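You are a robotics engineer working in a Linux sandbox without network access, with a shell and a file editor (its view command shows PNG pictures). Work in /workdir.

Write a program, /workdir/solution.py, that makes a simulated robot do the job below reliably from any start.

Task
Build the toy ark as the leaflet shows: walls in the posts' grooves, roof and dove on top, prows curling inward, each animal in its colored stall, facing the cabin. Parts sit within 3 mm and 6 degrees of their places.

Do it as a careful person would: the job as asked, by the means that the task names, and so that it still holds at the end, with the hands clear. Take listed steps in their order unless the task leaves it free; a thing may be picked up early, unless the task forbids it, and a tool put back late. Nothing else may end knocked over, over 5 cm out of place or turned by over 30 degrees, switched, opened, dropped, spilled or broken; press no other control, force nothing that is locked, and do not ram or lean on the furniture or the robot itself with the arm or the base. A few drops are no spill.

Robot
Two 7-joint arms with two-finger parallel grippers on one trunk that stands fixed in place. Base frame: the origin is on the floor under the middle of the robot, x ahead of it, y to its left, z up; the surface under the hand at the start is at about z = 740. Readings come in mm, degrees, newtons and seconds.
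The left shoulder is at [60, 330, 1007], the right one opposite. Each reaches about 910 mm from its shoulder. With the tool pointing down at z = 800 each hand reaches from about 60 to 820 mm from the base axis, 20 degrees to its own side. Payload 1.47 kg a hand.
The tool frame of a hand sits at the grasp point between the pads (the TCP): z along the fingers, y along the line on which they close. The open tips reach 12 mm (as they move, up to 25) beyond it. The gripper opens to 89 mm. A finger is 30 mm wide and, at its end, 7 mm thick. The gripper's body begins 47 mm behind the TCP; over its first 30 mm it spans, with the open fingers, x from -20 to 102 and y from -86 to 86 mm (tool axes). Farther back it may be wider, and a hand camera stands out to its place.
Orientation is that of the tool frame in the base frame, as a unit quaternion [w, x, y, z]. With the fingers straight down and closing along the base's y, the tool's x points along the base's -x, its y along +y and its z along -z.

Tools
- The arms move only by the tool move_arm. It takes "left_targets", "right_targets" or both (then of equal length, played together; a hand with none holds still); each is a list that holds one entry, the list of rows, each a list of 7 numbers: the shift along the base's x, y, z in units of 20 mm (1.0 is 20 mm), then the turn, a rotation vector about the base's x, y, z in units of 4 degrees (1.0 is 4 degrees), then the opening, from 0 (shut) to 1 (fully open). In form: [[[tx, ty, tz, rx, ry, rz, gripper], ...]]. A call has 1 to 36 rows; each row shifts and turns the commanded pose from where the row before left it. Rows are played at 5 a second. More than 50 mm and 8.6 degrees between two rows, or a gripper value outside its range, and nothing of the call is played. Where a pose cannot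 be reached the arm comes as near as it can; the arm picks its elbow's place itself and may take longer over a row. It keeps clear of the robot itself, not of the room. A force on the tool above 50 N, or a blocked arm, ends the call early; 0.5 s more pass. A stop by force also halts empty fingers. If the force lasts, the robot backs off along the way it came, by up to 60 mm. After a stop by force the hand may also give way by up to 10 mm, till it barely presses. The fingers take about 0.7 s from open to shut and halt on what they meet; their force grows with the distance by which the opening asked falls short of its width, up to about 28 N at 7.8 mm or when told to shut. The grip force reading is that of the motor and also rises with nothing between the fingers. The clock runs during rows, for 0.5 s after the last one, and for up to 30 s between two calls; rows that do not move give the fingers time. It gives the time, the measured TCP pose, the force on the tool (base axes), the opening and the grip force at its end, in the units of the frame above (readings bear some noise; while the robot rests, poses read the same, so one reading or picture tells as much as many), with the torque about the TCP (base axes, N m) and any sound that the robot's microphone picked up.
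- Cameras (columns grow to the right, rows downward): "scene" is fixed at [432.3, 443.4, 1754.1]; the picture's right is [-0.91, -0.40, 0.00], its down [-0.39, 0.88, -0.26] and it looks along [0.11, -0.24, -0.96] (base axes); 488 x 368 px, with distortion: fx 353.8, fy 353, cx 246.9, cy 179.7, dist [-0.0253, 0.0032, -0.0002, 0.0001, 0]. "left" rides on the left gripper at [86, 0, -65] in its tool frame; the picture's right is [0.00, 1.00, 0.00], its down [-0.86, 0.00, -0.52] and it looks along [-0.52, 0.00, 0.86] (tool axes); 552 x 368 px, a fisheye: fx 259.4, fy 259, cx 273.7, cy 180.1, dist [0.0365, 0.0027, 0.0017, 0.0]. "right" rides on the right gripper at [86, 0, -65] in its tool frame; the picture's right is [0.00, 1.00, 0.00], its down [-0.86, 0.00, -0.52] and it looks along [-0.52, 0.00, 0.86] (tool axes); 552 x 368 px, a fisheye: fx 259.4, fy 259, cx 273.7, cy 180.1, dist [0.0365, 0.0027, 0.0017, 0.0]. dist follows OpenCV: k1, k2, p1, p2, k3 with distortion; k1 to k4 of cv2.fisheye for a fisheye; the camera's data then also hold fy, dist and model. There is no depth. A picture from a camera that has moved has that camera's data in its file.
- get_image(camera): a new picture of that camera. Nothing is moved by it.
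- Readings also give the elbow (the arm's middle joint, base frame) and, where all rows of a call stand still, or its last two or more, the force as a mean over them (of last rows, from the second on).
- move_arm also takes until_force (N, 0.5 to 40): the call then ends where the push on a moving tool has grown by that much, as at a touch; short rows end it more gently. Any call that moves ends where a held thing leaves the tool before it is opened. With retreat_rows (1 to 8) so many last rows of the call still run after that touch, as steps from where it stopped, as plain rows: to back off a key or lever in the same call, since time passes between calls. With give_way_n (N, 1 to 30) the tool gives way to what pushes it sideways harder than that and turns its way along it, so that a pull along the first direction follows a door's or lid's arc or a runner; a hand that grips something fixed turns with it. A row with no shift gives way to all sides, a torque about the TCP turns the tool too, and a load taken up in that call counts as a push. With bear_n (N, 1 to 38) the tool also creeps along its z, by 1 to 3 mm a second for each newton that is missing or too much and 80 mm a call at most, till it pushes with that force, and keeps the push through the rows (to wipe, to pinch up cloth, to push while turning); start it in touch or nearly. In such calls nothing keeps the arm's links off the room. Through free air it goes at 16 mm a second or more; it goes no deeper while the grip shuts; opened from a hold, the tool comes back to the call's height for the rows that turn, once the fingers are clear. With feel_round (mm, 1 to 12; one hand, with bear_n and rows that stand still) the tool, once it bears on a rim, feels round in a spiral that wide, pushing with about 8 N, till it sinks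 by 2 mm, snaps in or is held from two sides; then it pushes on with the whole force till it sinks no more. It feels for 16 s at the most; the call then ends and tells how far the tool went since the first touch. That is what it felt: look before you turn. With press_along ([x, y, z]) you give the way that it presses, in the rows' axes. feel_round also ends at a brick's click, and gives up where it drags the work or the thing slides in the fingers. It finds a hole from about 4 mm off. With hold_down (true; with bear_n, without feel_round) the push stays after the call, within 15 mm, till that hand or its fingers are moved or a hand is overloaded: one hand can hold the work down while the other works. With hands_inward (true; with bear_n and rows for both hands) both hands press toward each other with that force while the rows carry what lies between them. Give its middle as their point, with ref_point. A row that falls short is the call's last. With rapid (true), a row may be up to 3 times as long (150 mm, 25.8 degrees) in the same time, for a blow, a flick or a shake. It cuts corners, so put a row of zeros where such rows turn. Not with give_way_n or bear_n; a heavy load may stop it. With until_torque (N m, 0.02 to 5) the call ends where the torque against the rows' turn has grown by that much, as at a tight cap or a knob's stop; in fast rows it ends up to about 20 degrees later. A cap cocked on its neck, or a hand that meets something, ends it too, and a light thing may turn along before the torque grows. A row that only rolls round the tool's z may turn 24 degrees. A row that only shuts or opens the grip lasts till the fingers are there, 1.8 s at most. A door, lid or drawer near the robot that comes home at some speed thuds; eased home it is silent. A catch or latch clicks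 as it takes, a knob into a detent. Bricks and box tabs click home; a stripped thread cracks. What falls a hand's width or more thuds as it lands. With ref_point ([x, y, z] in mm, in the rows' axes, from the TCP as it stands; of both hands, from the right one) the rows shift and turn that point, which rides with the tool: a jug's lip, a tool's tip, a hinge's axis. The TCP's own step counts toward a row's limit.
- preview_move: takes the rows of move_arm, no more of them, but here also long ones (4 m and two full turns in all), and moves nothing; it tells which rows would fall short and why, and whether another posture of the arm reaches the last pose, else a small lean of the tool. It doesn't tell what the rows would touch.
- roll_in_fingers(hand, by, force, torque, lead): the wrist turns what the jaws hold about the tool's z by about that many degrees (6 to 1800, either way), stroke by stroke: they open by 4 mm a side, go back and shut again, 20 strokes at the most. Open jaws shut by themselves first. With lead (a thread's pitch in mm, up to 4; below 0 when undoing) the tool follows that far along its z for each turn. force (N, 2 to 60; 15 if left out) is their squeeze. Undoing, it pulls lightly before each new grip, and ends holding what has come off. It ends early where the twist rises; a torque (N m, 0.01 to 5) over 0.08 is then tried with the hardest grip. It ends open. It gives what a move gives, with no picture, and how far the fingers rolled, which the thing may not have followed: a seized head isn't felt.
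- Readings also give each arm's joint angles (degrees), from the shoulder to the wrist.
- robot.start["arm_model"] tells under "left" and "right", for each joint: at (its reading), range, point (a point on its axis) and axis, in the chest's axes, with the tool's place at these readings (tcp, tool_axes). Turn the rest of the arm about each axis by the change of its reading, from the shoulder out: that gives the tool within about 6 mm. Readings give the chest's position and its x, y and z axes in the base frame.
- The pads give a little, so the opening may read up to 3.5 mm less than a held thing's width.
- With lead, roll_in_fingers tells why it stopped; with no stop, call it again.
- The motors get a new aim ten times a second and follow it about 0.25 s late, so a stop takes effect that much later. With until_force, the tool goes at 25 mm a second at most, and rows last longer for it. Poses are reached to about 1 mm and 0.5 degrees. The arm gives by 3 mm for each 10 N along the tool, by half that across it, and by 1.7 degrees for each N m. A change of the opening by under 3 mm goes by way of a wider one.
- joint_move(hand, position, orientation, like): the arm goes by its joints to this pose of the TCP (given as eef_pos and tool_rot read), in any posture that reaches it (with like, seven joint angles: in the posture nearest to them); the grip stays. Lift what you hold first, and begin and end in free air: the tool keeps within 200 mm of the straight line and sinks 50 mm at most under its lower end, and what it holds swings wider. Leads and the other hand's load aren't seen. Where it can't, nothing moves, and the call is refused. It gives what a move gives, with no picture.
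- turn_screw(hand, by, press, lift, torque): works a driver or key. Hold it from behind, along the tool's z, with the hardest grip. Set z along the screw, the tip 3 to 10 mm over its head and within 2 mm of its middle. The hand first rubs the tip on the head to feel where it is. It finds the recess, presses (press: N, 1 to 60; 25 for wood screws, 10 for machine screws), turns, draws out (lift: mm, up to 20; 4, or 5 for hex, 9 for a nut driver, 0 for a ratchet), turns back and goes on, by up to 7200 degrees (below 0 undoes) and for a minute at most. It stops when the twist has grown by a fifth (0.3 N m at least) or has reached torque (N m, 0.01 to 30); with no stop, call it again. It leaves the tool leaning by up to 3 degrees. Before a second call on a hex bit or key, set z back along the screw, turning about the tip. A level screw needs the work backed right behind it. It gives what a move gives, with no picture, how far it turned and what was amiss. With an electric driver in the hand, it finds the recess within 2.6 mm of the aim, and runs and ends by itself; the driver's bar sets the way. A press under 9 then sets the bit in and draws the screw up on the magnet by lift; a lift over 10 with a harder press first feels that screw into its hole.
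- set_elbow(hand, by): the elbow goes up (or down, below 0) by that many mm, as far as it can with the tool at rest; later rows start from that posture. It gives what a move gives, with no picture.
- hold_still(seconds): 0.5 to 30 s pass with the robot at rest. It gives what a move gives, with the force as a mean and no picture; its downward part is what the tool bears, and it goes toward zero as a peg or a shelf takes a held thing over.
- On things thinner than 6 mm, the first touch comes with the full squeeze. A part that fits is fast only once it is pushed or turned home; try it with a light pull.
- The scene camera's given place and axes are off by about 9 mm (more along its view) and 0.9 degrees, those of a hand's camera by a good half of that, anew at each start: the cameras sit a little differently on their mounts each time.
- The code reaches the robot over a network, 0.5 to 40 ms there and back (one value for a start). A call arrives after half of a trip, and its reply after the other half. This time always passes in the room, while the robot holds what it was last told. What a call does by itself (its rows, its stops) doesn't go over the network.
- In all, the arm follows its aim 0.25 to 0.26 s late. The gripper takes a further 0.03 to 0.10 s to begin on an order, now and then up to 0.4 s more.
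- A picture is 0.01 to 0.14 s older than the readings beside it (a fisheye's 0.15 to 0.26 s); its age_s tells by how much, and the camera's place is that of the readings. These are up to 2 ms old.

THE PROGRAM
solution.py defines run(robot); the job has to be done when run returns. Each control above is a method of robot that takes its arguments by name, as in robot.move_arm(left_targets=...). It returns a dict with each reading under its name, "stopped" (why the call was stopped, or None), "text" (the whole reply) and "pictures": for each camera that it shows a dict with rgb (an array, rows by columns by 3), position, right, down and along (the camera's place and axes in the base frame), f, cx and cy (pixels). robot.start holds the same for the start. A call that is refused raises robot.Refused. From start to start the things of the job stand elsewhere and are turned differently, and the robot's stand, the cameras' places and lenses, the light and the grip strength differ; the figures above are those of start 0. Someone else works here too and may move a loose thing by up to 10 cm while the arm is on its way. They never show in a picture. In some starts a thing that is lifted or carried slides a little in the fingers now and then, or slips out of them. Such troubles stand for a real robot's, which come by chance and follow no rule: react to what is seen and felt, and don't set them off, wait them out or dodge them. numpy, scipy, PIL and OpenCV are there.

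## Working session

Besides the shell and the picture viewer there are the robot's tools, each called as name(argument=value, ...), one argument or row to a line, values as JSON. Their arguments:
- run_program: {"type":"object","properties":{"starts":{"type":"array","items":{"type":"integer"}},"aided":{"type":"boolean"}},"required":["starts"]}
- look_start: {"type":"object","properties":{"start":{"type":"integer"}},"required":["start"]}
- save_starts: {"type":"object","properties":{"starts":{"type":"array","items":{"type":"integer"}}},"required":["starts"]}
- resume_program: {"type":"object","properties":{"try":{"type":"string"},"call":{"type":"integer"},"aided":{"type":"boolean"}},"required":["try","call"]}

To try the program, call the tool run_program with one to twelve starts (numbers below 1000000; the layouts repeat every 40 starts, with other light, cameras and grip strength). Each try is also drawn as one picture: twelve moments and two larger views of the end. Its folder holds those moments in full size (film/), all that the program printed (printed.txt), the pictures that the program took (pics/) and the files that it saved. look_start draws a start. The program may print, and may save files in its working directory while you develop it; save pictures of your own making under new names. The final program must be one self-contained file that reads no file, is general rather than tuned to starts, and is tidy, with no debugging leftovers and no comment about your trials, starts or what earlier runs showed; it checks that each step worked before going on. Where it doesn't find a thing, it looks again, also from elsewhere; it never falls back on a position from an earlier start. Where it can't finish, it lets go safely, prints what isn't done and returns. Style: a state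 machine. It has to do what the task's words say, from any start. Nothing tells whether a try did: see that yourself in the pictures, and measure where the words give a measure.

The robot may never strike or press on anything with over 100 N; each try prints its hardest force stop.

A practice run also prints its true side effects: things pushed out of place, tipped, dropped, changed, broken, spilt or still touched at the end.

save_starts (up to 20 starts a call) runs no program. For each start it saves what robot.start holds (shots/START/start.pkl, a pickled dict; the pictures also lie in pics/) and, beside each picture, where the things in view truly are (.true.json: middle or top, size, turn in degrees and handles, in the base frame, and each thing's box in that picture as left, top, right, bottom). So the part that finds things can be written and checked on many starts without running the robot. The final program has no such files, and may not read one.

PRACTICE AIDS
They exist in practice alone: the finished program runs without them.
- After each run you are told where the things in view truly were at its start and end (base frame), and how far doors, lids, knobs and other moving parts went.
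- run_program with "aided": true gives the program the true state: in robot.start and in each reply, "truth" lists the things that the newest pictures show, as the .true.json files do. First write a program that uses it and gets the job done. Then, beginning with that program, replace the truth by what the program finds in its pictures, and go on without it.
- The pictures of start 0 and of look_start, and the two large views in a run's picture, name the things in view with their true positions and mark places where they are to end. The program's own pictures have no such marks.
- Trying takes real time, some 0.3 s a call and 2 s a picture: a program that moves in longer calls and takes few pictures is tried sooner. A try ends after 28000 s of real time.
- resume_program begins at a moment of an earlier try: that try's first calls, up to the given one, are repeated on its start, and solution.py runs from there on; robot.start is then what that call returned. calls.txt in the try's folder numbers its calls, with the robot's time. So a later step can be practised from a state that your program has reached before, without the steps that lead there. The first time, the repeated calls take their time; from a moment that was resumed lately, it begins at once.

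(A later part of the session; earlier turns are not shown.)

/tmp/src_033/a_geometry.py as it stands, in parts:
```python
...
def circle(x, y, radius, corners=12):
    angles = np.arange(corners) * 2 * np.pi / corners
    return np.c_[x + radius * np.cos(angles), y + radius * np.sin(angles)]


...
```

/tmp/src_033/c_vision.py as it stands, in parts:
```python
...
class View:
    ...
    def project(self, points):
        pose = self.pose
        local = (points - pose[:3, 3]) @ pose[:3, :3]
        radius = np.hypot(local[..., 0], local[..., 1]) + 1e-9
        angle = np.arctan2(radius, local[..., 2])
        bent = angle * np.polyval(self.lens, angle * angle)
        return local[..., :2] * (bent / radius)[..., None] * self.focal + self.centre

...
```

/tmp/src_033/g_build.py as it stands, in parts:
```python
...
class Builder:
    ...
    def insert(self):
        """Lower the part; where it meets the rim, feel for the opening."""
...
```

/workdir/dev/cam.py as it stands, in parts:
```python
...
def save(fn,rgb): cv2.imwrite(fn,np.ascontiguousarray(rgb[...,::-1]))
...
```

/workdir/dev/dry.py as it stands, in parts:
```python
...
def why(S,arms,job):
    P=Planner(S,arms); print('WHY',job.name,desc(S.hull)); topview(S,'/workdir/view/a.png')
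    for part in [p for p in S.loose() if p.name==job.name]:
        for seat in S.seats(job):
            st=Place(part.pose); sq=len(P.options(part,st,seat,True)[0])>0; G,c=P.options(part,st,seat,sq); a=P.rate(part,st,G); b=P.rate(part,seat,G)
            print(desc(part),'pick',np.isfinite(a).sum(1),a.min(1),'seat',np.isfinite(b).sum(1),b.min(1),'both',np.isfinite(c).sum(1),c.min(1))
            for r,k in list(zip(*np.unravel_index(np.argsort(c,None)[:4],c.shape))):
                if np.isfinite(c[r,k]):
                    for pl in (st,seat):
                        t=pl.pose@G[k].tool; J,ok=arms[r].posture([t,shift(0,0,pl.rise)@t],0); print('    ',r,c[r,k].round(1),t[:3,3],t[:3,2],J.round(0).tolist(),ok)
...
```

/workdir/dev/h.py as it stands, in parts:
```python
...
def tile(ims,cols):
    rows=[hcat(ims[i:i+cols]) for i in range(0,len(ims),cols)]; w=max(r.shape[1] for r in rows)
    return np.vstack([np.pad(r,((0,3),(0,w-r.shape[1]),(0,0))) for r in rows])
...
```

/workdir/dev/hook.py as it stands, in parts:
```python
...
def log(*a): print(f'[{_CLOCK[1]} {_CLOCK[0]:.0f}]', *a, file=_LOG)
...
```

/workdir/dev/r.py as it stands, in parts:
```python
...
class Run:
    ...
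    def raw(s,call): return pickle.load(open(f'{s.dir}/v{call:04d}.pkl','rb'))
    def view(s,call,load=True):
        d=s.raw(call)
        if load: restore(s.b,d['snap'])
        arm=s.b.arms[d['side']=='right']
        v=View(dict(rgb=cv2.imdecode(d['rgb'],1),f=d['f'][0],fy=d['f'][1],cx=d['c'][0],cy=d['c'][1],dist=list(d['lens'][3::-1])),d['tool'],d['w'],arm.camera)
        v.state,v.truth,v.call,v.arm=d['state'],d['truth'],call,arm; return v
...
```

```bash
cd /workdir; cat > tools/lg3.sh <<'E'
for s in "${@:2}"; do echo "######## $s"; grep -E "=====|FOUND|SETBACK|CRASH|INJECT|WIPE|END|missing \['|EXAMINE" /workdir/runs/$1_start$s/log.txt | grep -v "dev drop" | sed -e 's/  */ /g' -e 's/\. / /g' -e 's/\.\]/]/g' -e 's/===== //' -e 's/up \[ *-*0 -*0 1\]//g' -e 's/ tool .*//' -e 's/mine tilt.*//' -e 's/; the commanded.*//' -E -e 's/([0-9]{3})\.[0-9]/\1/g' | awk '/INJECT/{f=1} f' | cut -c1-150; done
E
bash tools/lg3.sh 034 27 4 10 25 36
```

```text
######## 27
[218 372] INJECT slip at [686 329 872] 25
[241 402] search cpu 8 missing ['window wall']
[299 490] search cpu 19 missing ['window wall']
[357 596] search cpu 17 missing ['window wall']
[357 596] left door wall [674 296 746 ] yaw 0.2  cost 1.3 lean 0 0 -> [651 -1 794] 
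[372 634] INJECT slip at [670 273 857] 8
[396 671] search cpu 22 missing ['door wall', 'window wall']
[454 773] search cpu 40 missing ['door wall', 'window wall']
[512 891] search cpu 42 missing ['door wall', 'window wall']
[512 891] left end wall [674 334 746 ] yaw 0.2 up [ 0.01 -0.01 1 ] cost 4.4 lean 24 24 -> [691 -53 794] 
[527 942] INJECT slip at [675 269 875] 50
[550 976] search cpu 33 missing ['door wall', 'window wall', 'end wall']
[608 1085] search cpu 51 missing ['door wall', 'window wall', 'end wall']
[666 1203] search cpu 54 missing ['door wall', 'window wall', 'end wall']
[666 1203] left end wall [675 258 746 ] yaw 0.2  cost 4.4 lean 24 24 -> [691 -53 794] 
[672 1241] SETBACK in approach approach: the end wall is not seen where it was
[695 1277] search cpu 39 missing ['door wall', 'window wall', 'end wall', 'end wall']
[753 1387] FOUND end wall [675 258 746 ] yaw -0.1 up [-0.01 -0.11 0.99] 1.30 False TRUE [-0.3 0.6 0.7] yaw 0 tilt 7 
[753 1387] search cpu 48 missing ['door wall', 'window wall', 'end wall']
[811 1506] search cpu 56 missing ['door wall', 'window wall', 'end wall']
[811 1506] left end wall [675 258 746 ] yaw -0.1 up [-0.01 -0.11 0.99] cost 4.5 lean 25 24 -> [691 -53 794] 
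[819 1548] SETBACK in pick pick: the hand met something on its way down to the end wall
[842 1584] search cpu 38 missing ['door wall', 'window wall', 'end wall', 'end wall']
[900 1696] FOUND end wall [675 258 746 ] yaw 0.2 up [-0.01 -0.11 0.99] 1.15 False TRUE [-0.2 0.5 0.7] yaw -0 tilt 7 
[900 1696] search cpu 97 missing ['door wall', 'window wall', 'end wall']
[958 1814] search cpu 50 missing ['door wall', 'window wall', 'end wall']
[958 1814] END ['window wall', 'door wall', 'end wall', 'end wall'] cpu 644 MB 229 setbacks 5
######## 4
[279 442] INJECT slip at [549 148 847] 0
[303 472] FOUND post [523 222 749] yaw -68.4 up [-0.22 0.98 0 ] 1.75 False TRUE [-0.2 -0.3 0.4] yaw -128 tilt 90 
[303 472] right post [523 222 739] yaw -82.9  cost 1.6 lean 12 12 -> [ 702 -118 780] 
[310 499] SETBACK in approach approach: the post is not seen where it was
[333 528] FOUND post [579 171 749] yaw -162 up [0.15 0.99 0 ] 1.63 False TRUE [-0.7 0.3 0.4] yaw -36 tilt 90 
[333 528] right post [474 241 739] yaw -3.3  cost 1.6 lean 12 12 -> [ 702 -118 780] 
[360 590] left post [540 303 739] yaw -1.6  cost 1.6 lean 12 12 -> [695 -8 780] 
[384 631] left post [523 222 749] yaw -68.4 up [-0.22 0.98 0 ] cost 7.6 lean 36 54 -> [623 -12 780] 
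[426 701] left post [579 171 749] yaw -162 up [0.15 0.99 0 ] cost 16.2 lean 12 12 -> [527 206 750] STOP up [1 0 0]
[447 748] left post [527 207 749] yaw -153 up [-0.86 -0.51 -0 ] cost 7.6 lean 36 54 -> [ 629 -122 780] 
[489 814] left window wall [674 322 745] yaw -0.1 up [ 0 -0.01 1 ] cost 3.6 lean 24 24 -> [698 -63 794] 
[504 837] INJECT slip at [682 302 857] 8
[527 872] search cpu 11 missing ['window wall']
[585 963] search cpu 14 missing ['window wall']
[643 1064] search cpu 23 missing ['window wall']
[643 1064] left door wall [674 245 745] yaw 0.0  cost 1.4 lean 12 12 -> [626 -67 794] 
[658 1108] INJECT slip at [670 200 871] 25
[681 1142] FOUND door wall [626 216 760] yaw 0.4 up [ 0 -0.01 1 ] 1.36 True TRUE [-0.6 0.1 0.3] yaw -0 tilt 0 
[681 1142] search cpu 29 missing ['window wall']
[738 1246] search cpu 18 missing ['window wall']
[797 1353] search cpu 21 missing ['window wall']
[797 1353] left door wall [626 216 760] yaw 0.4 up [ 0 -0.01 1 ] cost 1.4 lean 12 12 -> [626 -67 794] 
[839 1434] left end wall [675 208 745] yaw 0.3  cost 4.7 lean 24 24 -> [ 665 -121 794] 
[854 1461] INJECT slip at [674 139 876] 50
[877 1495] search cpu 18 missing ['window wall', 'end wall']
[935 1593] FOUND end wall [674 157 739] yaw 1.0 up [-0 0.01 1 ] 1.52 True TRUE [-0.3 0.1 0.6] yaw -0 tilt 0 
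[935 1593] search cpu 44 missing ['window wall']
[993 1711] search cpu 24 missing ['window wall']
[993 1711] END ['window wall', 'end wall', 'end wall', 'roof', 'dove'] cpu 284 MB 231 setbacks 5
######## 10
[194 317] INJECT slip at [593 250 880] 50
[217 350] FOUND post [475 274 750] yaw -16.8 up [ 0.56 0.83 -0 ] 1.86 False TRUE [ 0 0 -0.5] yaw 163 tilt 90 
[217 350] left post [572 236 740] yaw -17.2  cost 1.2 lean 0 0 -> [640 5 780] 
[243 407] left post [475 274 750] yaw -16.8 up [ 0.56 0.83 -0 ] cost 7.6 lean 36 54 -> [ 640 -105 780] 
[249 419] left post [476 274 750] yaw 145 up [ 0.57 0.83 -0 ] cost 14.6 lean 36 54 -> [460 205 740] STOP 
[319 520] right post [458 207 740] yaw -0.6  cost 1.2 lean 0 0 -> [ 640 -105 780] 
[343 563] left window wall [675 322 746] yaw 0.1 up [ 0 -0.01 1 ] cost 4.7 lean 36 36 -> [712 -50 794] 
[429 682] left door wall [674 246 746] yaw 0.2  cost 1.4 lean 12 12 -> [640 -50 794] 
[453 729] left end wall [674 284 746] yaw 0.2 up [ 0 -0.01 1 ] cost 4.4 lean 24 24 -> [ 676 -104 794] 
[476 772] left end wall [675 208 746] yaw 0.1 up [-0 -0.01 1 ] cost 1.6 lean 12 12 -> [675 5 794] 
[499 808] right roof [ 812 -353 740] yaw 59.5  cost 4.5 lean 24 24 -> [676 -50 858] 
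[509 826] SETBACK in pick pick: the fingers closed to 0 mm on the roof, not 16
[533 861] FOUND roof [ 822 -408 740] yaw 58.7  1.51 False TRUE [ 0 -0.3 -0.5] yaw 0 tilt 0 
[533 861] right roof [ 822 -408 740] yaw 58.7  cost 6.7 lean 36 36 -> [676 -50 858] 
[548 887] INJECT slip at [ 820 -409 828] 0
[572 920] FOUND roof [ 810 -439 740] yaw -140  1.53 False TRUE [-0 0.5 -0.5] yaw -179 tilt 0 
[572 920] right roof [ 810 -439 740] yaw -140  cost 3.6 lean 12 12 -> [676 -50 858] 
[595 956] right dove [ 492 -223 740] yaw 5.9  cost 1.6 lean 12 12 -> [677 -52 894] 
[610 982] INJECT slip at [ 491 -221 833] 0
[634 1019] FOUND dove [ 499 -218 746] yaw 15.5 up [ 0.27 -0.96 -0 ] 1.37 False TRUE [ 0 -0.1 -0.5] yaw 1 tilt 90 
[634 1019] right dove [ 499 -218 746] yaw 15.5 up [ 0.27 -0.96 -0 ] cost 31.2 lean 0 0 -> [483 246 746] STOP ROUGH up [0 1 0]
[677 1108] left dove [479 247 746] yaw -26.2 up [-0.44 -0.9 0 ] cost 21.2 lean 36 54 -> [494 255 740] STOP ROUGH 
[721 1182] SETBACK in release release: the dove is not seen where it was
[744 1214] FOUND dove [502 247 746] yaw -141 up [ 0.62 -0.78 -0 ] 1.41 False TRUE [ 0.4 -0.8 -0.5] yaw 1 tilt 90 
[744 1214] left dove [502 247 746] yaw -141 up [ 0.62 -0.78 -0 ] cost 14.2 lean 45 44 -> [677 -52 894] ROUGH 
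[812 1345] SETBACK in align align: the roof is not seen where it was
[827 1371] search cpu 12 missing ['roof']
[842 1409] search cpu 18 missing ['roof']
[861 1460] search cpu 20 missing ['roof']
[861 1460] CRASH Traceback (most recent call last):
[861 1460] SETBACK in replan replan: matmul: Input operand 0 does not have enough dimensions (has 0, gufunc core with signature (n?,k),(k,m?)->(n?,m?)
[863 1482] CRASH Traceback (most recent call last):
[863 1482] SETBACK in replan replan: matmul: Input operand 0 does not have enough dimensions (has 0, gufunc core with signature (n?,k),(k,m?)->(n?,m?)
[865 1484] CRASH Traceback (most recent call last):
[865 1484] SETBACK in replan replan: matmul: Input operand 0 does not have enough dimensions (has 0, gufunc core with signature (n?,k),(k,m?)->(n?,m?)
[867 1486] CRASH Traceback (most recent call last):
[867 1486] SETBACK in replan replan: matmul: Input operand 0 does not have enough dimensions (has 0, gufunc core with signature (n?,k),(k,m?)->(n?,m?)
[869 1489] CRASH Traceback (most recent call last):
[869 1489] SETBACK in replan replan: matmul: Input operand 0 does not have enough dimensions (has 0, gufunc core with signature (n?,k),(k,m?)->(n?,m?)
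[871 1491] CRASH Traceback (most recent call last):
[871 1491] SETBACK in replan replan: matmul: Input operand 0 does not have enough dimensions (has 0, gufunc core with signature (n?,k),(k,m?)->(n?,m?)
[873 1493] CRASH Traceback (most recent call last):
[873 1493] SETBACK in replan replan: matmul: Input operand 0 does not have enough dimensions (has 0, gufunc core with signature (n?,k),(k,m?)->(n?,m?)
[875 1495] CRASH Traceback (most recent call last):
[875 1495] SETBACK in replan replan: matmul: Input operand 0 does not have enough dimensions (has 0, gufunc core with signature (n?,k),(k,m?)->(n?,m?)
[877 1497] CRASH Traceback (most recent call last):
[877 1497] SETBACK in replan replan: matmul: Input operand 0 does not have enough dimensions (has 0, gufunc core with signature (n?,k),(k,m?)->(n?,m?)
[879 1499] CRASH Traceback (most recent call last):
[879 1499] SETBACK in replan replan: matmul: Input operand 0 does not have enough dimensions (has 0, gufunc core with signature (n?,k),(k,m?)->(n?,m?)
[881 1501] CRASH Traceback (most recent call last):
[881 1501] SETBACK in replan replan: matmul: Input operand 0 does not have enough dimensions (has 0, gufunc core with signature (n?,k),(k,m?)->(n?,m?)
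[883 1503] CRASH Traceback (most recent call last):
[883 1503] SETBACK in replan replan: matmul: Input operand 0 does not have enough dimensions (has 0, gufunc core with signature (n?,k),(k,m?)->(n?,m?)
[885 1505] CRASH Traceback (most recent call last):
[885 1505] SETBACK in replan replan: matmul: Input operand 0 does not have enough dimensions (has 0, gufunc core with signature (n?,k),(k,m?)->(n?,m?)
[887 1507] CRASH Traceback (most recent call last):
[887 1507] SETBACK in replan replan: matmul: Input operand 0 does not have enough dimensions (has 0, gufunc core with signature (n?,k),(k,m?)->(n?,m?)
[889 1509] CRASH Traceback (most recent call last):
[889 1509] SETBACK in replan replan: matmul: Input operand 0 does not have enough dimensions (has 0, gufunc core with signature (n?,k),(k,m?)->(n?,m?)
[891 1511] CRASH Traceback (most recent call last):
[891 1511] SETBACK in replan replan: matmul: Input operand 0 does not have enough dimensions (has 0, gufunc core with signature (n?,k),(k,m?)->(n?,m?)
[893 1513] CRASH Traceback (most recent call last):
[893 1513] SETBACK in replan replan: matmul: Input operand 0 does not have enough dimensions (has 0, gufunc core with signature (n?,k),(k,m?)->(n?,m?)
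[895 1515] CRASH Traceback (most recent call last):
[895 1515] SETBACK in replan replan: matmul: Input operand 0 does not have enough dimensions (has 0, gufunc core with signature (n?,k),(k,m?)->(n?,m?)
[897 1517] CRASH Traceback (most recent call last):
[897 1517] SETBACK in replan replan: matmul: Input operand 0 does not have enough dimensions (has 0, gufunc core with signature (n?,k),(k,m?)->(n?,m?)
[899 1519] CRASH Traceback (most recent call last):
[899 1519] SETBACK in replan replan: matmul: Input operand 0 does not have enough dimensions (has 0, gufunc core with signature (n?,k),(k,m?)->(n?,m?)
[901 1521] CRASH Traceback (most recent call last):
[901 1521] SETBACK in replan replan: matmul: Input operand 0 does not have enough dimensions (has 0, gufunc core with signature (n?,k),(k,m?)->(n?,m?)
[903 1523] CRASH Traceback (most recent call last):
[903 1523] SETBACK in replan replan: matmul: Input operand 0 does not have enough dimensions (has 0, gufunc core with signature (n?,k),(k,m?)->(n?,m?)
[905 1525] CRASH Traceback (most recent call last):
[905 1525] SETBACK in replan replan: matmul: Input operand 0 does not have enough dimensions (has 0, gufunc core with signature (n?,k),(k,m?)->(n?,m?)
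[907 1527] CRASH Traceback (most recent call last):
[907 1527] SETBACK in replan replan: matmul: Input operand 0 does not have enough dimensions (has 0, gufunc core with signature (n?,k),(k,m?)->(n?,m?)
[909 1529] CRASH Traceback (most recent call last):
[909 1529] SETBACK in replan replan: matmul: Input operand 0 does not have enough dimensions (has 0, gufunc core with signature (n?,k),(k,m?)->(n?,m?)
[911 1531] CRASH Traceback (most recent call last):
[911 1531] SETBACK in replan replan: matmul: Input operand 0 does not have enough dimensions (has 0, gufunc core with signature (n?,k),(k,m?)->(n?,m?)
[913 1533] CRASH Traceback (most recent call last):
[913 1533] SETBACK in replan replan: matmul: Input operand 0 does not have enough dimensions (has 0, gufunc core with signature (n?,k),(k,m?)->(n?,m?)
[915 1535] CRASH Traceback (most recent call last):
[915 1535] SETBACK in replan replan: matmul: Input operand 0 does not have enough dimensions (has 0, gufunc core with signature (n?,k),(k,m?)->(n?,m?)
[917 1537] CRASH Traceback (most recent call last):
[917 1537] SETBACK in replan replan: matmul: Input operand 0 does not have enough dimensions (has 0, gufunc core with signature (n?,k),(k,m?)->(n?,m?)
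[919 1539] CRASH Traceback (most recent call last):
[919 1539] SETBACK in replan replan: matmul: Input operand 0 does not have enough dimensions (has 0, gufunc core with signature (n?,k),(k,m?)->(n?,m?)
[921 1541] CRASH Traceback (most recent call last):
[921 1541] SETBACK in replan replan: matmul: Input operand 0 does not have enough dimensions (has 0, gufunc core with signature (n?,k),(k,m?)->(n?,m?)
[923 1543] CRASH Traceback (most recent call last):
[923 1543] SETBACK in replan replan: matmul: Input operand 0 does not have enough dimensions (has 0, gufunc core with signature (n?,k),(k,m?)->(n?,m?)
[925 1545] CRASH Traceback (most recent call last):
[925 1545] SETBACK in replan replan: matmul: Input operand 0 does not have enough dimensions (has 0, gufunc core with signature (n?,k),(k,m?)->(n?,m?)
[927 1547] CRASH Traceback (most recent call last):
[927 1547] SETBACK in replan replan: matmul: Input operand 0 does not have enough dimensions (has 0, gufunc core with signature (n?,k),(k,m?)->(n?,m?)
[929 1549] CRASH Traceback (most recent call last):
[935 1567] END ['roof', 'dove'] cpu 159 MB 210 setbacks 41
######## 25
[286 451] INJECT slip at [691 257 878] 50
[309 484] FOUND window wall [722 265 760] yaw -0.8 up [-0.01 -0.34 0.94] 1.46 True TRUE [ 0.8 -0.4 0 ] yaw -0 tilt 20 
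[309 484] left window wall [722 265 760] yaw -0.8 up [-0.01 -0.34 0.94] cost 6.6 lean 41 36 -> [718 -30 794] 
[351 556] left door wall [674 245 746 ] yaw 0.1  cost 1.4 lean 12 12 -> [646 -34 794] 
[358 571] SETBACK in pick pick: the hand met something on its way down to the door wall
[381 607] FOUND door wall [673 246 746] yaw -0.1 up [ 0 -0.11 0.99] 1.64 False TRUE [0 0.1 0.6] yaw 0 tilt 6 
[381 607] left door wall [673 246 746] yaw -0.1 up [ 0 -0.11 0.99] cost 1.6 lean 13 12 -> [646 -34 794] 
[405 651] left end wall [674 284 746 ] yaw 0.1  cost 4.3 lean 24 24 -> [686 -86 794] 
[428 694] left end wall [675 207 746 ] yaw 0.2  cost 1.6 lean 12 12 -> [679 24 794] 
[451 730] right roof [ 705 -362 739] yaw -69.4  cost 3.2 lean 12 12 -> [682 -32 858] 
[467 756] INJECT slip at [ 705 -337 838] 8
[491 791] FOUND roof [ 699 -338 739] yaw 113  1.64 False TRUE [ 0.4 -0.4 0.1] yaw -0 tilt 0 
[491 791] right roof [ 699 -338 739] yaw 113  cost 3.2 lean 12 12 -> [682 -32 858] 
[513 832] right dove [ 600 -354 739] yaw 104  cost 2.4 lean 24 24 -> [682 -31 894] 
[528 858] INJECT slip at [ 602 -357 830] 0
[552 891] search cpu 13 missing ['dove']
[635 1008] search cpu 27 missing ['dove']
[717 1145] FOUND dove [ 607 -361 739] yaw 101  1.05 False TRUE [ 0.6 -3.8 -0.9] yaw 1 tilt 20 
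[717 1145] right dove [ 607 -361 739] yaw 101  cost 2.6 lean 24 24 -> [682 -31 894] 
[817 1332] END [] cpu 124 MB 228 setbacks 4
######## 36
[288 472] INJECT slip at [583 336 874] 25
[311 502] FOUND post [558 360 750 ] yaw -85.0 up [-0.9 0.43 0 ] 1.77 False TRUE [ 0.3 -0.4 -0 ] yaw -53 tilt 90 
[311 502] left post [558 360 750 ] yaw -85.0 up [-0.9 0.43 0 ] cost 15.1 lean 36 54 -> [510 220 740] STOP 
[333 560] left post [509 221 740 ] yaw 59.8  cost 1.7 lean 12 12 -> [717 14 780] 
[360 602] left window wall [674 372 746] yaw -0.1  cost 1.4 lean 12 12 -> [643 -39 794] 
[384 643] left door wall [675 295 746] yaw -0.0  cost 5.0 lean 36 36 -> [715 -42 794] 
[408 689] left end wall [675 334 746] yaw 0.0  cost 1.6 lean 12 12 -> [681 16 794] 
[431 731] left end wall [675 258 746 ] yaw 0.2  cost 4.1 lean 24 24 -> [677 -95 794] 
[446 752] INJECT slip at [675 258 848] 0
[470 789] FOUND end wall [678 258 790] yaw 104 up [ 1 -0.01 -0 ] 1.48 True TRUE [ 0.2 0 -0.9] yaw -104 tilt 90 
[470 789] left end wall [678 258 790] yaw 104 up [ 1 -0.01 -0 ] cost 16.8 lean 0 0 -> [449 227 770] STOP up [-1 0 0]
[513 871] left end wall [449 227 770 ] yaw 107 up [0.87 0.5 0 ] cost 7.6 lean 54 36 -> [677 -95 794] 
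[536 912] right roof [ 851 -343 740 ] yaw -1.0  cost 3.5 lean 12 12 -> [679 -40 858] 
[552 937] INJECT slip at [ 817 -279 858] 50
[575 972] FOUND roof [ 768 -274 740 ] yaw 41.5  1.60 False TRUE [-0.3 -0 -0 ] yaw 0 tilt 0 
[575 972] right roof [ 768 -274 740 ] yaw 41.5  cost 2.8 lean 12 12 -> [679 -40 858] 
[597 1013] right dove [ 547 -128 740 ] yaw -74.1  cost 1.7 lean 12 11 -> [680 -39 894] 
[612 1041] INJECT slip at [606 -96 860] 50
[636 1077] FOUND dove [584 -71.5 746 ] yaw 178 up [0.03 1 0 ] 1.54 False TRUE [-0.7 0.5 -0 ] yaw -0 tilt 90 
[636 1077] left dove [584 -71.5 746 ] yaw 178 up [0.03 1 0 ] cost 26.3 lean 12 12 -> [476 260 746] STOP ROUGH up [0 1 0]
[680 1168] left dove [475 259 746 ] yaw 0.0 up [ 0 -1 0] cost 14.3 lean 45 45 -> [680 -39 894] ROUGH 
[769 1323] END [] cpu 103 MB 211 setbacks 4
```

```bash
cd /workdir; bash tools/lg3.sh 034 32 6 23 | grep -v "cost [0-9]\.[0-9] lean" | cut -c1-135
```

```text
######## 32
[115 191] INJECT slip at [631 -47 858] 50
[138 219] FOUND elephant [412 -37.1 748] yaw -69.8 up [ 0.94 0.35 -0.02] 1.46 False 
[160 264] left elephant [412 -37.1 748] yaw -69.8 up [ 0.94 0.35 -0.02] cost 23.4 lean 11 11 -> [539 396 748] STOP ROUGH up [ 0 -1 -0]
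[204 338] left elephant [538 394 748] yaw -0.8 up [ 0.01 1 -0.02] cost 14.5 lean 55 36 -> [455 186 740] STOP ROUGH 
[309 510] INJECT slip at [ 431 -262 845] 0
[334 548] FOUND giraffe [ 471 -239 773] yaw -13.8 up [ 0.82 -0.2 -0.54] 1.57 False 
[334 548] right giraffe [ 471 -239 773] yaw -13.8 up [ 0.82 -0.2 -0.54] cost 21.0 lean 23 12 -> [440 220 761] STOP ROUGH up [ 1 0 -0.1]
[377 622] SETBACK in release release: the giraffe is not seen where it was
[401 660] FOUND giraffe [443 218 760] yaw -90.2 up [-0 -1 -0.09] 1.58 False TRUE [-0.4 -0.1 0 ] yaw 0 tilt 94 
[439 738] INJECT slip at [463 12 826] 0
[464 776] search cpu 6 missing ['lion']
[521 857] search cpu 20 missing ['lion']
[579 961] search cpu 25 missing ['lion']
[619 1057] INJECT slip at [773 420 824] 0
[643 1092] search cpu 9 missing ['lion', 'sheep']
[700 1177] FOUND sheep [807 390 740 ] yaw 152  1.43 False TRUE [-0.4 -0.2 0 ] yaw -1 tilt 0 
[700 1177] search cpu 19 missing ['lion']
[758 1281] search cpu 20 missing ['lion']
[846 1462] INJECT slip at [ 641 -241 876] 50
[870 1496] search cpu 11 missing ['lion', 'prow']
[927 1582] FOUND prow [ 642 -298 747 ] yaw -170 up [ 0.17 -0.98 0 ] 1.60 False TRUE [-0.4 0.1 0 ] yaw 0 tilt 90 
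[927 1582] search cpu 40 missing ['lion']
[985 1697] search cpu 23 missing ['lion']
[991 1728] END ['lion', 'prow', 'prow'] cpu 243 MB 234 setbacks 6
######## 6
[442 736] INJECT slip at [ 548 -107 826] 0
[466 770] FOUND lion [546 -98.7 747] yaw -166 up [-0.24 0.97 -0.03] 1.37 False 
[466 770] search cpu 21 missing ['elephant']
[505 840] search cpu 8 missing ['elephant']
[543 904] search cpu 13 missing ['elephant']
[570 961] left lion [546 -98.7 747] yaw -166 up [-0.24 0.97 -0.03] cost 25.0 lean 2 2 -> [501 103 748] STOP ROUGH up [ 0 1 -0]
[613 1030] left lion [500 103 747] yaw -179 up [-0.01 1 -0.03] cost 16.2 lean 56 36 -> [640 5 787] ROUGH 
[696 1169] INJECT slip at [483 -63 824] 0
[721 1208] FOUND sheep [467 -89.3 739] yaw 83.5  1.37 False TRUE [0.4 0.6 0.3] yaw -1 tilt 0 
[721 1208] search cpu 7 missing ['elephant']
[760 1263] search cpu 7 missing ['elephant']
[798 1326] search cpu 12 missing ['elephant']
[837 1407] INJECT slip at [ 486 -201 844] 0
[861 1442] search cpu 12 missing ['elephant', 'prow']
[919 1530] search cpu 24 missing ['elephant', 'prow']
[978 1642] FOUND prow [671 276 801] yaw 94.0 up [-0.07 1 -0.02] 1.12 False 
[978 1642] search cpu 49 missing ['elephant']
[978 1642] left prow [671 276 801] yaw 94.0 up [-0.07 1 -0.02] cost 14.9 lean 46 45 -> [ 487 -195 746] STOP 
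[987 1684] SETBACK in pick pick: the fingers closed to 0 mm on the prow, not 14
[1012 1721] search cpu 7 missing ['elephant', 'prow']
[1012 1721] END ['elephant', 'prow', 'prow'] cpu 254 MB 233 setbacks 7
######## 23
[116 187] INJECT slip at [ 610 -280 831] 0
[140 216] FOUND elephant [ 505 -290 747] yaw 31.0 up [ 0.52 -0.86 -0.02] 1.59 False 
[155 248] INJECT slip at [ 566 -155 829] 0
[179 276] FOUND elephant [ 528 -241 747] yaw -92.2 up [-1 0.04 -0.02] 1.62 False 
[179 276] left elephant [ 528 -241 747] yaw -92.2 up [-1 0.04 -0.02] cost 15.7 lean 37 54 -> [ 640 -301 740] STOP ROUGH 
[247 397] right elephant [ 505 -290 747] yaw 31.0 up [ 0.52 -0.86 -0.02] cost 24.0 lean 1 1 -> [476 -66 748] STOP ROUGH up [ 0 1 -0]
[290 464] right elephant [476 -65.4 747] yaw -119 up [-0.87 0.49 -0.02] cost 15.0 lean 55 36 -> [540 89 740] STOP ROUGH 
[371 595] INJECT slip at [ 509 -115 846] 0
[396 628] FOUND giraffe [ 490 -138 747] yaw 107 up [-0.95 -0.3 -0.01] 1.61 False 
[412 664] INJECT slip at [487 204 870] 25
[435 692] FOUND giraffe [435 240 747] yaw 165 up [ 0.25 0.97 -0.01] 1.57 False TRUE [ 0.1 -0.3 0.7] yaw 0 tilt 91 
[435 692] left giraffe [ 490 -138 747] yaw 107 up [-0.95 -0.3 -0.01] cost 15.7 lean 37 54 -> [705 67 787] ROUGH 
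[478 768] SETBACK in release release: the giraffe is not seen where it was
[500 794] FOUND giraffe [708 52.7 801] yaw -85.7 up [ 1 0.08 -0.01] 1.35 False TRUE [-0.6 0.3 -0.3] yaw -0 tilt 92 
[541 870] left giraffe [ 524 -111 747] yaw 120 up [-0.86 -0.51 -0.01] cost 15.7 lean 37 54 -> [705 67 787] ROUGH 
[583 932] left giraffe [435 240 747] yaw 165 up [ 0.25 0.97 -0.01] cost 26.4 lean 1 1 -> [ 455 -111 748] STOP ROUGH up [ 0 1 -0]
[626 1003] right giraffe [ 455 -110 747] yaw 59.2 up [ 0.86 -0.51 -0.01] cost 17.7 lean 37 54 -> [469 -85 740] STOP ROUGH 
[670 1070] SETBACK in release release: the giraffe is not seen where it was
[693 1102] FOUND giraffe [488 -86.1 739] yaw -13.5  1.61 False TRUE [-0.1 0.4 0.3] yaw -1 tilt 0 
[734 1180] INJECT slip at [523 -25 857] 50
[758 1216] FOUND lion [528 6.1 747] yaw 2.0 up [-0.04 1 -0.03] 1.43 False 
[773 1249] INJECT slip at [556 -37 827] 0
[797 1286] FOUND lion [509 -41.2 747] yaw -141 up [-0.63 0.78 -0.03] 1.52 False 
[797 1286] left lion [509 -41.2 747] yaw -141 up [-0.63 0.78 -0.03] cost 25.5 lean 2 2 -> [479 -63 748] STOP ROUGH up [ 0 1 -0]
[841 1380] right lion [479 -63.5 747] yaw 1.2 up [ 0.02 -1 -0.03] cost 16.6 lean 56 36 -> [519 -80 740] STOP ROUGH 
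[909 1495] left lion [528 6.1 747] yaw 2.0 up [-0.04 1 -0.03] cost 25.5 lean 2 2 -> [491 -20 748] STOP ROUGH up [ 0 -1 -0]
[953 1571] right lion [490 -19.1 747] yaw 30.4 up [-0.51 0.86 -0.03] cost 16.6 lean 56 36 -> [519 0 740] STOP ROUGH 
[1030 1707] END ['sheep', 'sheep', 'prow', 'prow'] cpu 158 MB 211 setbacks 8
```

```bash
cd /workdir; cat src/c_vision.py | sed -n 1,375p
```

```text
# ------------------------------------------------------------------ pictures

# Each paint beside the table's, in log colour: red against green, blue against both, the slant and the two
# spreads of its cloud, and its darkest and brightest shade.
PAINTS = np.array([
    (-0.005, 0.005, 0.0, 0.018, 0.028, -0.8, 0.3),
    (0.255, -0.32, -0.43, 0.02, 0.055, -0.9, 0.35),
    (0.40, -0.45, -0.5, 0.06, 0.14, -2.0, -0.2),
    (0.168, -0.213, -0.46, 0.02, 0.07, -1.0, 0.45),
    (0.89, -0.41, -0.9, 0.08, 0.09, -1.3, -0.1),
    (0.66, -0.98, -0.32, 0.05, 0.18, -1.2, -0.05),
    (0.28, -1.14, -0.08, 0.04, 0.22, -1.2, 0.1),
    (0.026, 0.125, 0.0, 0.024, 0.035, -1.05, 0.15),
    (0.09, 0.015, 0.0, 0.022, 0.045, -0.6, 0.55),
    (-0.22, -0.305, 0.35, 0.06, 0.09, -1.9, -0.45),
    (-0.33, 0.5, -1.07, 0.05, 0.16, -1.2, -0.3)])
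TINTS = np.array([(1, -1, 0), (-0.5, -0.5, 1), (1 / 3, 1 / 3, 1 / 3)], "f4")


class Camera:
    """A hand camera's mount, and how it renders the toy's paints."""

    def __init__(self):
        self.mount = NOMINAL_MOUNT
        self.evidence = self.burnt_out = None

    def learn_colours(self, samples):
        """From pixels that are mostly table, rate every colour for each paint: 1 is it, -1 is the table."""
        logs = np.log(samples + 8.0)
        tints = logs @ TINTS.T
        unclipped = tints[samples.max(1) <= max(248, np.percentile(samples.max(1), 5)), :2]
        tint = np.percentile(unclipped, [25, 60], axis=0).diagonal()
        for radius in (0.1, 0.05, 0.03):
            near = length(unclipped - tint) < radius
            tint = np.median(unclipped[near], 0) if near.any() else tint
        table = np.linalg.solve(TINTS, [*tint, 0])
        table += np.median(logs[(length(tints[:, :2] - tint) < 0.06) | (samples.min(1) > 215), 2]) - table[2]
        colours = np.indices((64, 64, 64), "f4").reshape(3, -1).T * 4 + 1.5
        logs, clipped = (np.log(colours + 8) - table).astype("f4"), colours > 248
        grain = 1.6 / (colours.mean(1) + 8)
        likeness = []
        for red, blue, slant, narrow, wide, darkest, brightest in PAINTS.astype("f4"):
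            paint = np.linalg.solve(TINTS, [red, blue, 0]).astype("f4")
            shade = (((logs - paint) * ~clipped).sum(1) + 0.01 * brightest) / ((~clipped).sum(1) + 0.01)
            a, b, shade = TINTS @ np.where(clipped, np.maximum(logs, paint + shade[:, None]), logs).T
            far = (a - red - slant * (b - blue)) ** 2 / (narrow ** 2 + grain ** 2)
            far += (b - blue) ** 2 / (wide ** 2 + grain ** 2) + ((shade - shade.clip(darkest, brightest)) / 0.12) ** 2
            likeness.append(1 / (1 + (far / 6) ** 2))
        self.evidence = np.array([like - likeness[TABLE] for like in likeness], "f2")
        self.evidence[TABLE] = likeness[TABLE] - np.max(likeness[1:], 0) * ~clipped.any(1)
        self.burnt_out = likeness[TABLE] * likeness[WHITE] * clipped.any(1)


# How free a thing is, in mm along and in degrees about the base's axes.
ON_LEVEL, ADRIFT = (4, 4, 0.01, 0.01, 0.01, 6), (3, 3, 2, 5, 5, 5)
IN_SLOT, SEATED = (1, 1, 0.2, 2, 2, 1), (0.5, 0.5, 0.1, 0.3, 0.3, 0.5)


class Thing:
    """Its pose is None while it is missing; with an anchor (a hand, the hull, the roof) it rides along with that."""

    def __init__(self, name, pose=None, play=ON_LEVEL):
        self.name, self.model, self.offset, self.play = name, MODELS[name], pose, play
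        self.anchor = self.job = self.last_seen = None
        self.moves, self.slides, self.crowded = 0, 0, True

    @property
    def pose(self):
        if self.anchor is None:
            return self.offset
        return None if self.anchor.pose is None else self.anchor.pose @ self.offset

    @pose.setter
    def pose(self, pose):
        self.offset = inverse(self.anchor.pose) @ pose if self.anchor else pose

    def attach(self, anchor):
        pose, self.anchor = self.pose, anchor
        self.pose = pose

    def lose(self):
        self.last_seen, self.crowded = self.middle, True
        self.offset = self.anchor = self.job = None

    @property
    def middle(self):
        return carry(self.pose, self.model.middle)

    @property
    def hang(self):
        """How far it reaches from the hand that holds it."""
        return length(carry(self.offset, self.model.corners)).max()


class Body(NamedTuple):
    """Something that only hides other things."""
    model: Solid
    pose: np.ndarray


class View:
    """A picture from a hand's fisheye camera, with the place that it was taken from."""

    def __init__(self, picture, tool, width, camera):
        self.rgb = np.ascontiguousarray(picture["rgb"], "u1")
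        self.focal = np.array([picture["f"], picture["fy"]])
        self.centre = np.array([picture["cx"], picture["cy"]])
        self.lens = np.r_[picture["dist"][3::-1], 1]
        self.size = np.array(self.rgb.shape[1::-1])
        self.tool, self.hand, self.camera = tool, hand_solid(round(width), False), camera

    @property
    def pose(self):
        return self.tool @ self.camera.mount

    @property
    def eye(self):
        return self.pose[:3, 3]

    def project(self, points):
        pose = self.pose
        local = (points - pose[:3, 3]) @ pose[:3, :3]
        radius = np.hypot(local[..., 0], local[..., 1]) + 1e-9
        angle = np.arctan2(radius, local[..., 2])
        bent = angle * np.polyval(self.lens, angle * angle)
        return local[..., :2] * (bent / radius)[..., None] * self.focal + self.centre

    def inside(self, pixels):
        framed = np.abs(pixels - self.size / 2) < self.size / 2 - 4
        return framed[..., 0] & framed[..., 1] & (length(pixels - self.centre) < 280)

    def shows(self, points, things, slack=1.0):
        """Which points lie in the picture with neither the hand nor one of the things before them."""
        seen, eye = self.inside(self.project(points)), self.eye
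        rays, ranges = unit(points[seen] - eye), self.hand.cast(self.tool, eye, unit(points[seen] - eye))
        for thing in things:
            ranges = np.minimum(ranges, thing.model.cast(thing.pose, eye, rays))
        seen[seen] = ranges >= length(points[seen] - eye) - slack
        return seen

    @cached_property
    def codes(self):
        return (cv2.GaussianBlur(self.rgb, (3, 3), 0.5) // 4).astype("i4") @ np.array([4096, 64, 1], "i4")

    def code_at(self, pixels):
        column, row = np.moveaxis(np.clip(pixels + 0.5, 0, self.size - 1).astype(int), -1, 0)
        return self.codes[row, column]

    def evidence(self, pixels, paints):
        return self.camera.evidence[paints, self.code_at(pixels)].astype("f4")

    def agreement(self, pixels, paints):
        """As the evidence, but a burnt-out pixel, which may be table or a light paint, gives half the benefit."""
        codes = self.code_at(pixels)
        return self.camera.evidence[paints, codes] + self.camera.burnt_out[codes] / 2

    def colours(self, pixels):
        pixels = pixels.astype("f4")
        return cv2.remap(self.rgb, pixels[..., 0], pixels[..., 1], cv2.INTER_CUBIC).astype("f4")


def scan_edges(view, thing, others, steps):
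    """For each edge sample that ought to show: point, normal, pixels per mm, and the colours at steps across it."""
    model, pose, eye = thing.model, thing.pose, view.eye
    points = carry(pose, model.edges[:, 0])
    along, first, second = (model.edges[:, 1:] @ pose[:3, :3].T).transpose(1, 0, 2)
    rays = unit(points - eye)
    facing = np.minimum(dot(first, rays), dot(second, rays)) < -0.05
    index = np.flatnonzero(facing & (np.abs(dot(along, rays)) < 0.97))
    index = index[view.shows(points[index], [thing, *others], 0.6)]
    points, normals = points[index], unit(np.cross(along[index], rays[index]))
    pixels = view.project(points)
    across = view.project(points + normals) - pixels
    lines = pixels[:, None] + steps[:, None] * unit(across)[:, None]
    return points, normals, length(across), view.colours(lines) if len(index) else np.zeros((0, len(steps), 3))


def contrast(thing, views, others):
    """How many more of the thing's edge samples lie on a step of colour than do not; those that coincide count once."""
    total = 0.0
    for view in views:
        points, _, _, profiles = scan_edges(view, thing, others, np.arange(-1.5, 2))
        pixels = view.project(points)
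        crowds = (length(pixels[:, None] - pixels) < 2.5).sum(1)
        total += np.clip(length(profiles[:, 2:] - profiles[:, :-2]).max(1) / 12 - 1, -1, 1) @ (1 / crowds)
    return total


def slippage(part, view):
    """How far above or below its supposed pose a held part shows, if clearly so."""
    heights = np.arange(-16, 16.1, 0.5)
    scores = np.array([contrast(Thing(part.name, shift(height * Z) @ part.pose), [view], []) for height in heights])
    height = heights[np.argmax(scores - 8 * (np.abs(heights) > 1.5))]
    return height if abs(height) > 1.5 else 0.0


def match_edges(view, thing, others, span):
    """Look for the thing's edges within span pixels of where its pose puts them.

    Gives rows of point, normal, offset along the normal in mm and pixels per mm, and the number of edge
    samples that ought to show.
    """
    steps = np.arange(-span - 1.5, span + 1.6, 0.5)
    points, normals, scale, profile = scan_edges(view, thing, others, steps)
    slope = length(profile[:, 2:] - profile[:, :-2])
    left, peak, right = slope[:, 1:-3], slope[:, 2:-2], slope[:, 3:-1]
    merit = np.minimum(peak, 40) * ((peak >= left) & (peak > right) & (peak > 5)) / (1 + (steps[3:-3] / span) ** 2)
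    rows, best = np.arange(len(points)), merit.argmax(1)
    left, peak, right = left[rows, best], peak[rows, best], right[rows, best]
    offset = steps[3:-3][best] + 0.25 * (left - right) / (left - 2 * peak + right - 1e-6)
    found = merit[rows, best] > 0
    return np.c_[points, normals, offset / scale, scale][found], len(points)


def solve(jacobian, offsets, spread, drift, noise):
    """Robust linear least squares in pixels, with a prior of the given spread about zero drift."""
    step = np.zeros(len(spread))
    for softness in (3, 2, 1.4, 1, 1):
        weights = 1 / (1 + ((offsets - jacobian @ step) / (softness * noise)) ** 2) ** 2
        weighted = jacobian.T * weights / (2 * noise) ** 2
        information = weighted @ jacobian + np.diag(1 / spread ** 2)
        step = np.linalg.solve(information, weighted @ offsets - drift / spread ** 2)
    return step


def levers(matches, frame):
    """Pixels that each matched edge moves per mm along, and per degree about, the frame's axes."""
    points, normals = matches[:, :3] - frame[:3, 3], matches[:, 3:6]
    return np.c_[normals @ frame[:3, :3], np.radians(np.cross(points, normals)) @ frame[:3, :3]] * matches[:, 7:]


def nudge(step):
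    return shift(step[:3]) @ turn(step[3:])


FINE, COARSE = (4, 2.5, 1.5, 1.5), (10, 8, 6, 4, 2.5, 1.5, 1.5)


def refine(thing, views, others, spread, frame=None, spans=FINE):
    """Fit the thing's pose to its edges; spread says how free it is along and about the frame's axes.

    Gives the share of its edges that were found, and their number.
    """
    frame = shift(thing.pose[:3, 3]) if frame is None else frame
    spread, drift = np.array(spread, float), np.zeros(6)
    for span in spans:
        found = [match_edges(view, thing, others, span) for view in views]
        matches = np.vstack([rows for rows, _ in found])
        jacobian, offsets = levers(matches, frame), matches[:, 6] * matches[:, 7]
        step = solve(jacobian, offsets, spread, drift, 0.4 * span)
        thing.pose = frame @ nudge(step) @ inverse(frame) @ thing.pose
        drift += step
    expected = max(sum(count for _, count in found), 1)
    return (np.abs(offsets - jacobian @ step) < 0.7).sum() / expected, expected


def calibrate(hull, views, spans):
    """Fit the hull's pose and the mounts of the hand cameras together to the deck; gives the share of edges found."""
    cameras = list({id(view.camera): view.camera for view in views}.values())
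    spread = np.r_[20, 20, 3, 0.02, 0.02, 5, np.tile([8, 8, 12, 1, 1, 1], len(cameras))]
    drift = np.zeros(len(spread))
    for span in spans:
        frame, jacobians, offsets, expected = shift(hull.pose[:3, 3]), [], [], 0
        for view in views:
            matches, count = match_edges(view, hull, [], span)
            jacobian = np.zeros((len(matches), len(spread)))
            column = 6 + 6 * cameras.index(view.camera)
            jacobian[:, :6], jacobian[:, column:column + 6] = levers(matches, frame), -levers(matches, view.pose)
            jacobians.append(jacobian)
            offsets.append(matches[:, 6] * matches[:, 7])
            expected += count
        jacobian, offsets = np.vstack(jacobians), np.concatenate(offsets)
        step = solve(jacobian, offsets, spread, drift, 0.4 * span)
        hull.pose = frame @ nudge(step[:6]) @ inverse(frame) @ hull.pose
        for camera, change in zip(cameras, step[6:].reshape(-1, 6)):
            camera.mount = camera.mount @ nudge(change)
        drift += step
    return (np.abs(offsets - jacobian @ step) < 0.7).sum() / max(expected, 1)


def support(model, poses, views):
    """For each pose, how far the pictures show the model's paints where it puts them (1) or bare table (-1)."""
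    probes, paints, weights = model.probes
    points = probes[:, 0] @ poses[:, :3, :3].transpose(0, 2, 1) + poses[:, None, :3, 3]
    normals = probes[:, 1] @ poses[:, :3, :3].transpose(0, 2, 1)
    total, mass = np.zeros(len(poses)), np.full(len(poses), 1e-6)
    for view in views:
        pixels = view.project(points)
        weight = np.maximum(dot(normals, unit(view.eye - points)), 0) * weights * view.inside(pixels)
        total += (weight * view.agreement(pixels, paints)).sum(1)
        mass += weight.sum(1)
    return total / mass


def likeness(thing, views, others):
    """How far the views show the thing's paints on it and not around it, and the share of it that they show."""
    model, (probes, paints, weights) = thing.model, thing.model.probes
    points, normals = carry(thing.pose, probes[:, 0]), probes[:, 1] @ thing.pose[:3, :3].T
    halo = carry(thing.pose, model.edges[::3, 0] + 3 * unit(model.edges[::3, 2] + model.edges[::3, 3]))
    total, mass, whole, spill = 0.0, 1e-6, 1e-6, [0.0]
    for view in views:
        weight = np.maximum(dot(normals, unit(view.eye - points)), 0) * weights
        seen = weight > 0
        seen[seen] = view.shows(points[seen], [thing, *others])
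        total += weight[seen] @ view.agreement(view.project(points[seen]), paints[seen])
        mass, whole = mass + weight[seen].sum(), whole + weight.sum()
        bare = view.shows(halo, [thing, *others], -np.inf)
        spill.extend(view.evidence(view.project(halo[bare]), model.paint).clip(0))
    return total / mass - np.mean(spill), mass / whole


def moved(pose, pivot, steps):
    """The pose after each step of x, y and yaw about an upright through the pivot."""
    steps = np.array(steps, float)
    moves = np.tile(np.eye(4), (len(steps), 1, 1))
    moves[:, :3, :3] = Rotation.from_euler("z", steps[:, 2:], degrees=True).as_matrix()
    moves[:, :3, 3] = pivot - moves[:, :3, :3] @ pivot + steps * [1, 1, 0]
    return moves @ pose


def climb(model, pose, views, stride, swing, rounds=5):
    """Slide and turn a pose on its level towards the best support."""
    pattern = np.array(list(itertools.product((0, -1, 1), repeat=3))) * [stride, stride, swing]
    for _ in range(rounds):
        poses = moved(pose, carry(pose, model.middle), pattern)
        scores = support(model, poses, views)
        pose, pattern = poses[scores.argmax()], pattern * 0.65
    return scores.max(), pose


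def guesses(model, rests, seed, views):
    """Likely poses of the model about the seed, with their support: the best few, and the best in each rest."""
    stride, found = model.radius / 7, []
    for rest in rests:
        for quarter in range(0, 360, 90):
            steps = itertools.product((-stride, 0, stride), (-stride, 0, stride), range(quarter, quarter + 90, 15))
            poses = moved(shift(seed) @ rest, seed, list(steps))
            scores = support(model, poses, views)
            found.append((scores.max(), poses[scores.argmax()]))
    found.sort(key=lambda guess: -guess[0])
    found = [climb(model, pose, views, 0.6 * stride, 7) for score, pose in found[:1 + 3 * len(rests)]
             if score > max(found[0][0] - 0.2, 0.05)]
    found.sort(key=lambda guess: -guess[0])
    ups = [tuple(pose[2, :3].round(2)) for _, pose in found]
    return [guess for rank, guess in enumerate(found)
            if guess[0] > found[0][0] - 0.15 and (rank <= len(rests) // 2 or ups[rank] not in ups[:rank])]


def tumble(model, pose, views, spread, climbers=12):
    """Shake a pose, by the spread along and about the axes, towards the best support; gives pairs, the best first."""
    random, poses, spread = np.random.default_rng(0), pose[None], np.array(spread, float)
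    for count, size in [(1600, spread)] + [(40, np.minimum(spread, 30) * 0.7 ** power) for power in range(2, 8)]:
        tried, steps = np.repeat(poses, count, 0), random.normal(size=(len(poses) * count, 6)) * size
        steps[::count] = 0
        middles = tried[:, :3, :3] @ model.middle + tried[:, :3, 3] + steps[:, :3]
        tried[:, :3, :3] = Rotation.from_rotvec(steps[:, 3:], True).as_matrix() @ tried[:, :3, :3]
        tried[:, :3, 3] = middles - tried[:, :3, :3] @ model.middle
        scores = support(model, tried, views)
        best = np.argsort(-scores)[:climbers] if len(poses) == 1 else \
            scores.reshape(-1, count).argmax(1) + count * np.arange(climbers)
        poses = tried[best]
    return sorted(zip(scores[best], poses), key=lambda guess: -guess[0])


def distinct(model, found, count):
    """The first few of the rated poses that differ from one another."""
    kept = []
    for _, pose in found:
        if all(length(carry(pose - other, model.corners)).max() > 8 for other in kept):
            kept.append(pose)
    return kept[:count]


def best_fit(name, poses, views, others, spread):
```

```bash
cd /workdir; sed -n 375,385p src/c_vision.py; sed -n '/def probes/,/def rests/p' src/a_geometry.py; cat > /tmp/cases.py <<'E'
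import sys; sys.path.insert(0,'/workdir/dev')
from r import *
# run, last call of the search, name, true middle
CASES=[(9,247,'window wall',(759,424,758)),(14,534,'door wall',(724,347,763)),(14,834,'end wall',(724,391,768)),(27,396,'door wall',(644,268,793)),(27,550,'end wall',(643,275,797)),
 (4,527,'window wall',(775,300,754)),(2,645,'end wall',(681,217,754)),(4,877,'end wall',(674,158,776)),(6,861,'prow',(526,-199,767)),(25,552,'dove',(608,-365,764)),(10,827,'roof',(674,-43,888)),(32,870,'prow',(644,-333,747))]
def load(st,call):
    R=Run(f'034_start{st}'); cs=[c for c in R.calls if c<=call][-4:]
    V=[R.view(c) for c in cs if R.raw(c)['state']=='search']; return R,V
E
cat > /tmp/cv.py <<'E'
exec(open('/tmp/cases.py').read())
ims=[]
for st,call,name,mid in CASES:
    R,V=load(st,call); V=(V*3)[:4]
    for v in (V[0],V[2],V[3]) :
        c=v.project(np.array(mid,float)); im=cv2.resize(cv2.getRectSubPix(v.rgb,(170,170),tuple(map(float,c))),(236,236),interpolation=cv2.INTER_CUBIC)
        cv2.circle(im,(118,118),2,(255,0,255),-1); cv2.putText(im,f'{st}@{call} {name}',(2,12),0,.42,(255,0,255),1); ims.append(im)
save('/workdir/view/a.png',tile(ims,6))
E
python /tmp/cv.py
```

```text
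def best_fit(name, poses, views, others, spread):
    """Fit each pose to the edges; gives the share of edges found for the best one, and that one."""
    trials = [Thing(name, pose, spread) for pose in poses]
    fits = [refine(trial, views, others, spread, shift(trial.middle)) for trial in trials]
    best = np.argmax([(share - 0.5) * count for share, count in fits])
    return fits[best][0], trials[best]


def fit_in_hand(part, views, width, square):
    """The pose of a held part in the tool frame, from views that are given in that frame."""
    loose = 0.01 if square else 1
    def probes(self):
        """A few skin samples with their paints, and weights by which small patches of paint count too."""
        chosen, weights = [], []
        for paint in np.unique(self.skin_paints):
            index = np.flatnonzero(self.skin_paints == paint)
            share = np.sqrt(len(index) / len(self.skin))
            index = np.random.default_rng(0).permutation(index)[:int(8 + 110 * share ** 2)]
            chosen += list(index)
            weights += [share / len(index)] * len(index)
        return self.skin[chosen], self.skin_paints[chosen], np.array(weights)

    @cached_property
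    def mass_centre(self):
        grid = np.stack(np.meshgrid(*(np.linspace(*ends, 21)[1::2] for ends in self.bounds.T)), -1).reshape(-1, 3)
        return grid[self.distance(grid, 1) < 0].mean(0)

    @cached_property
    def rests(self):
```

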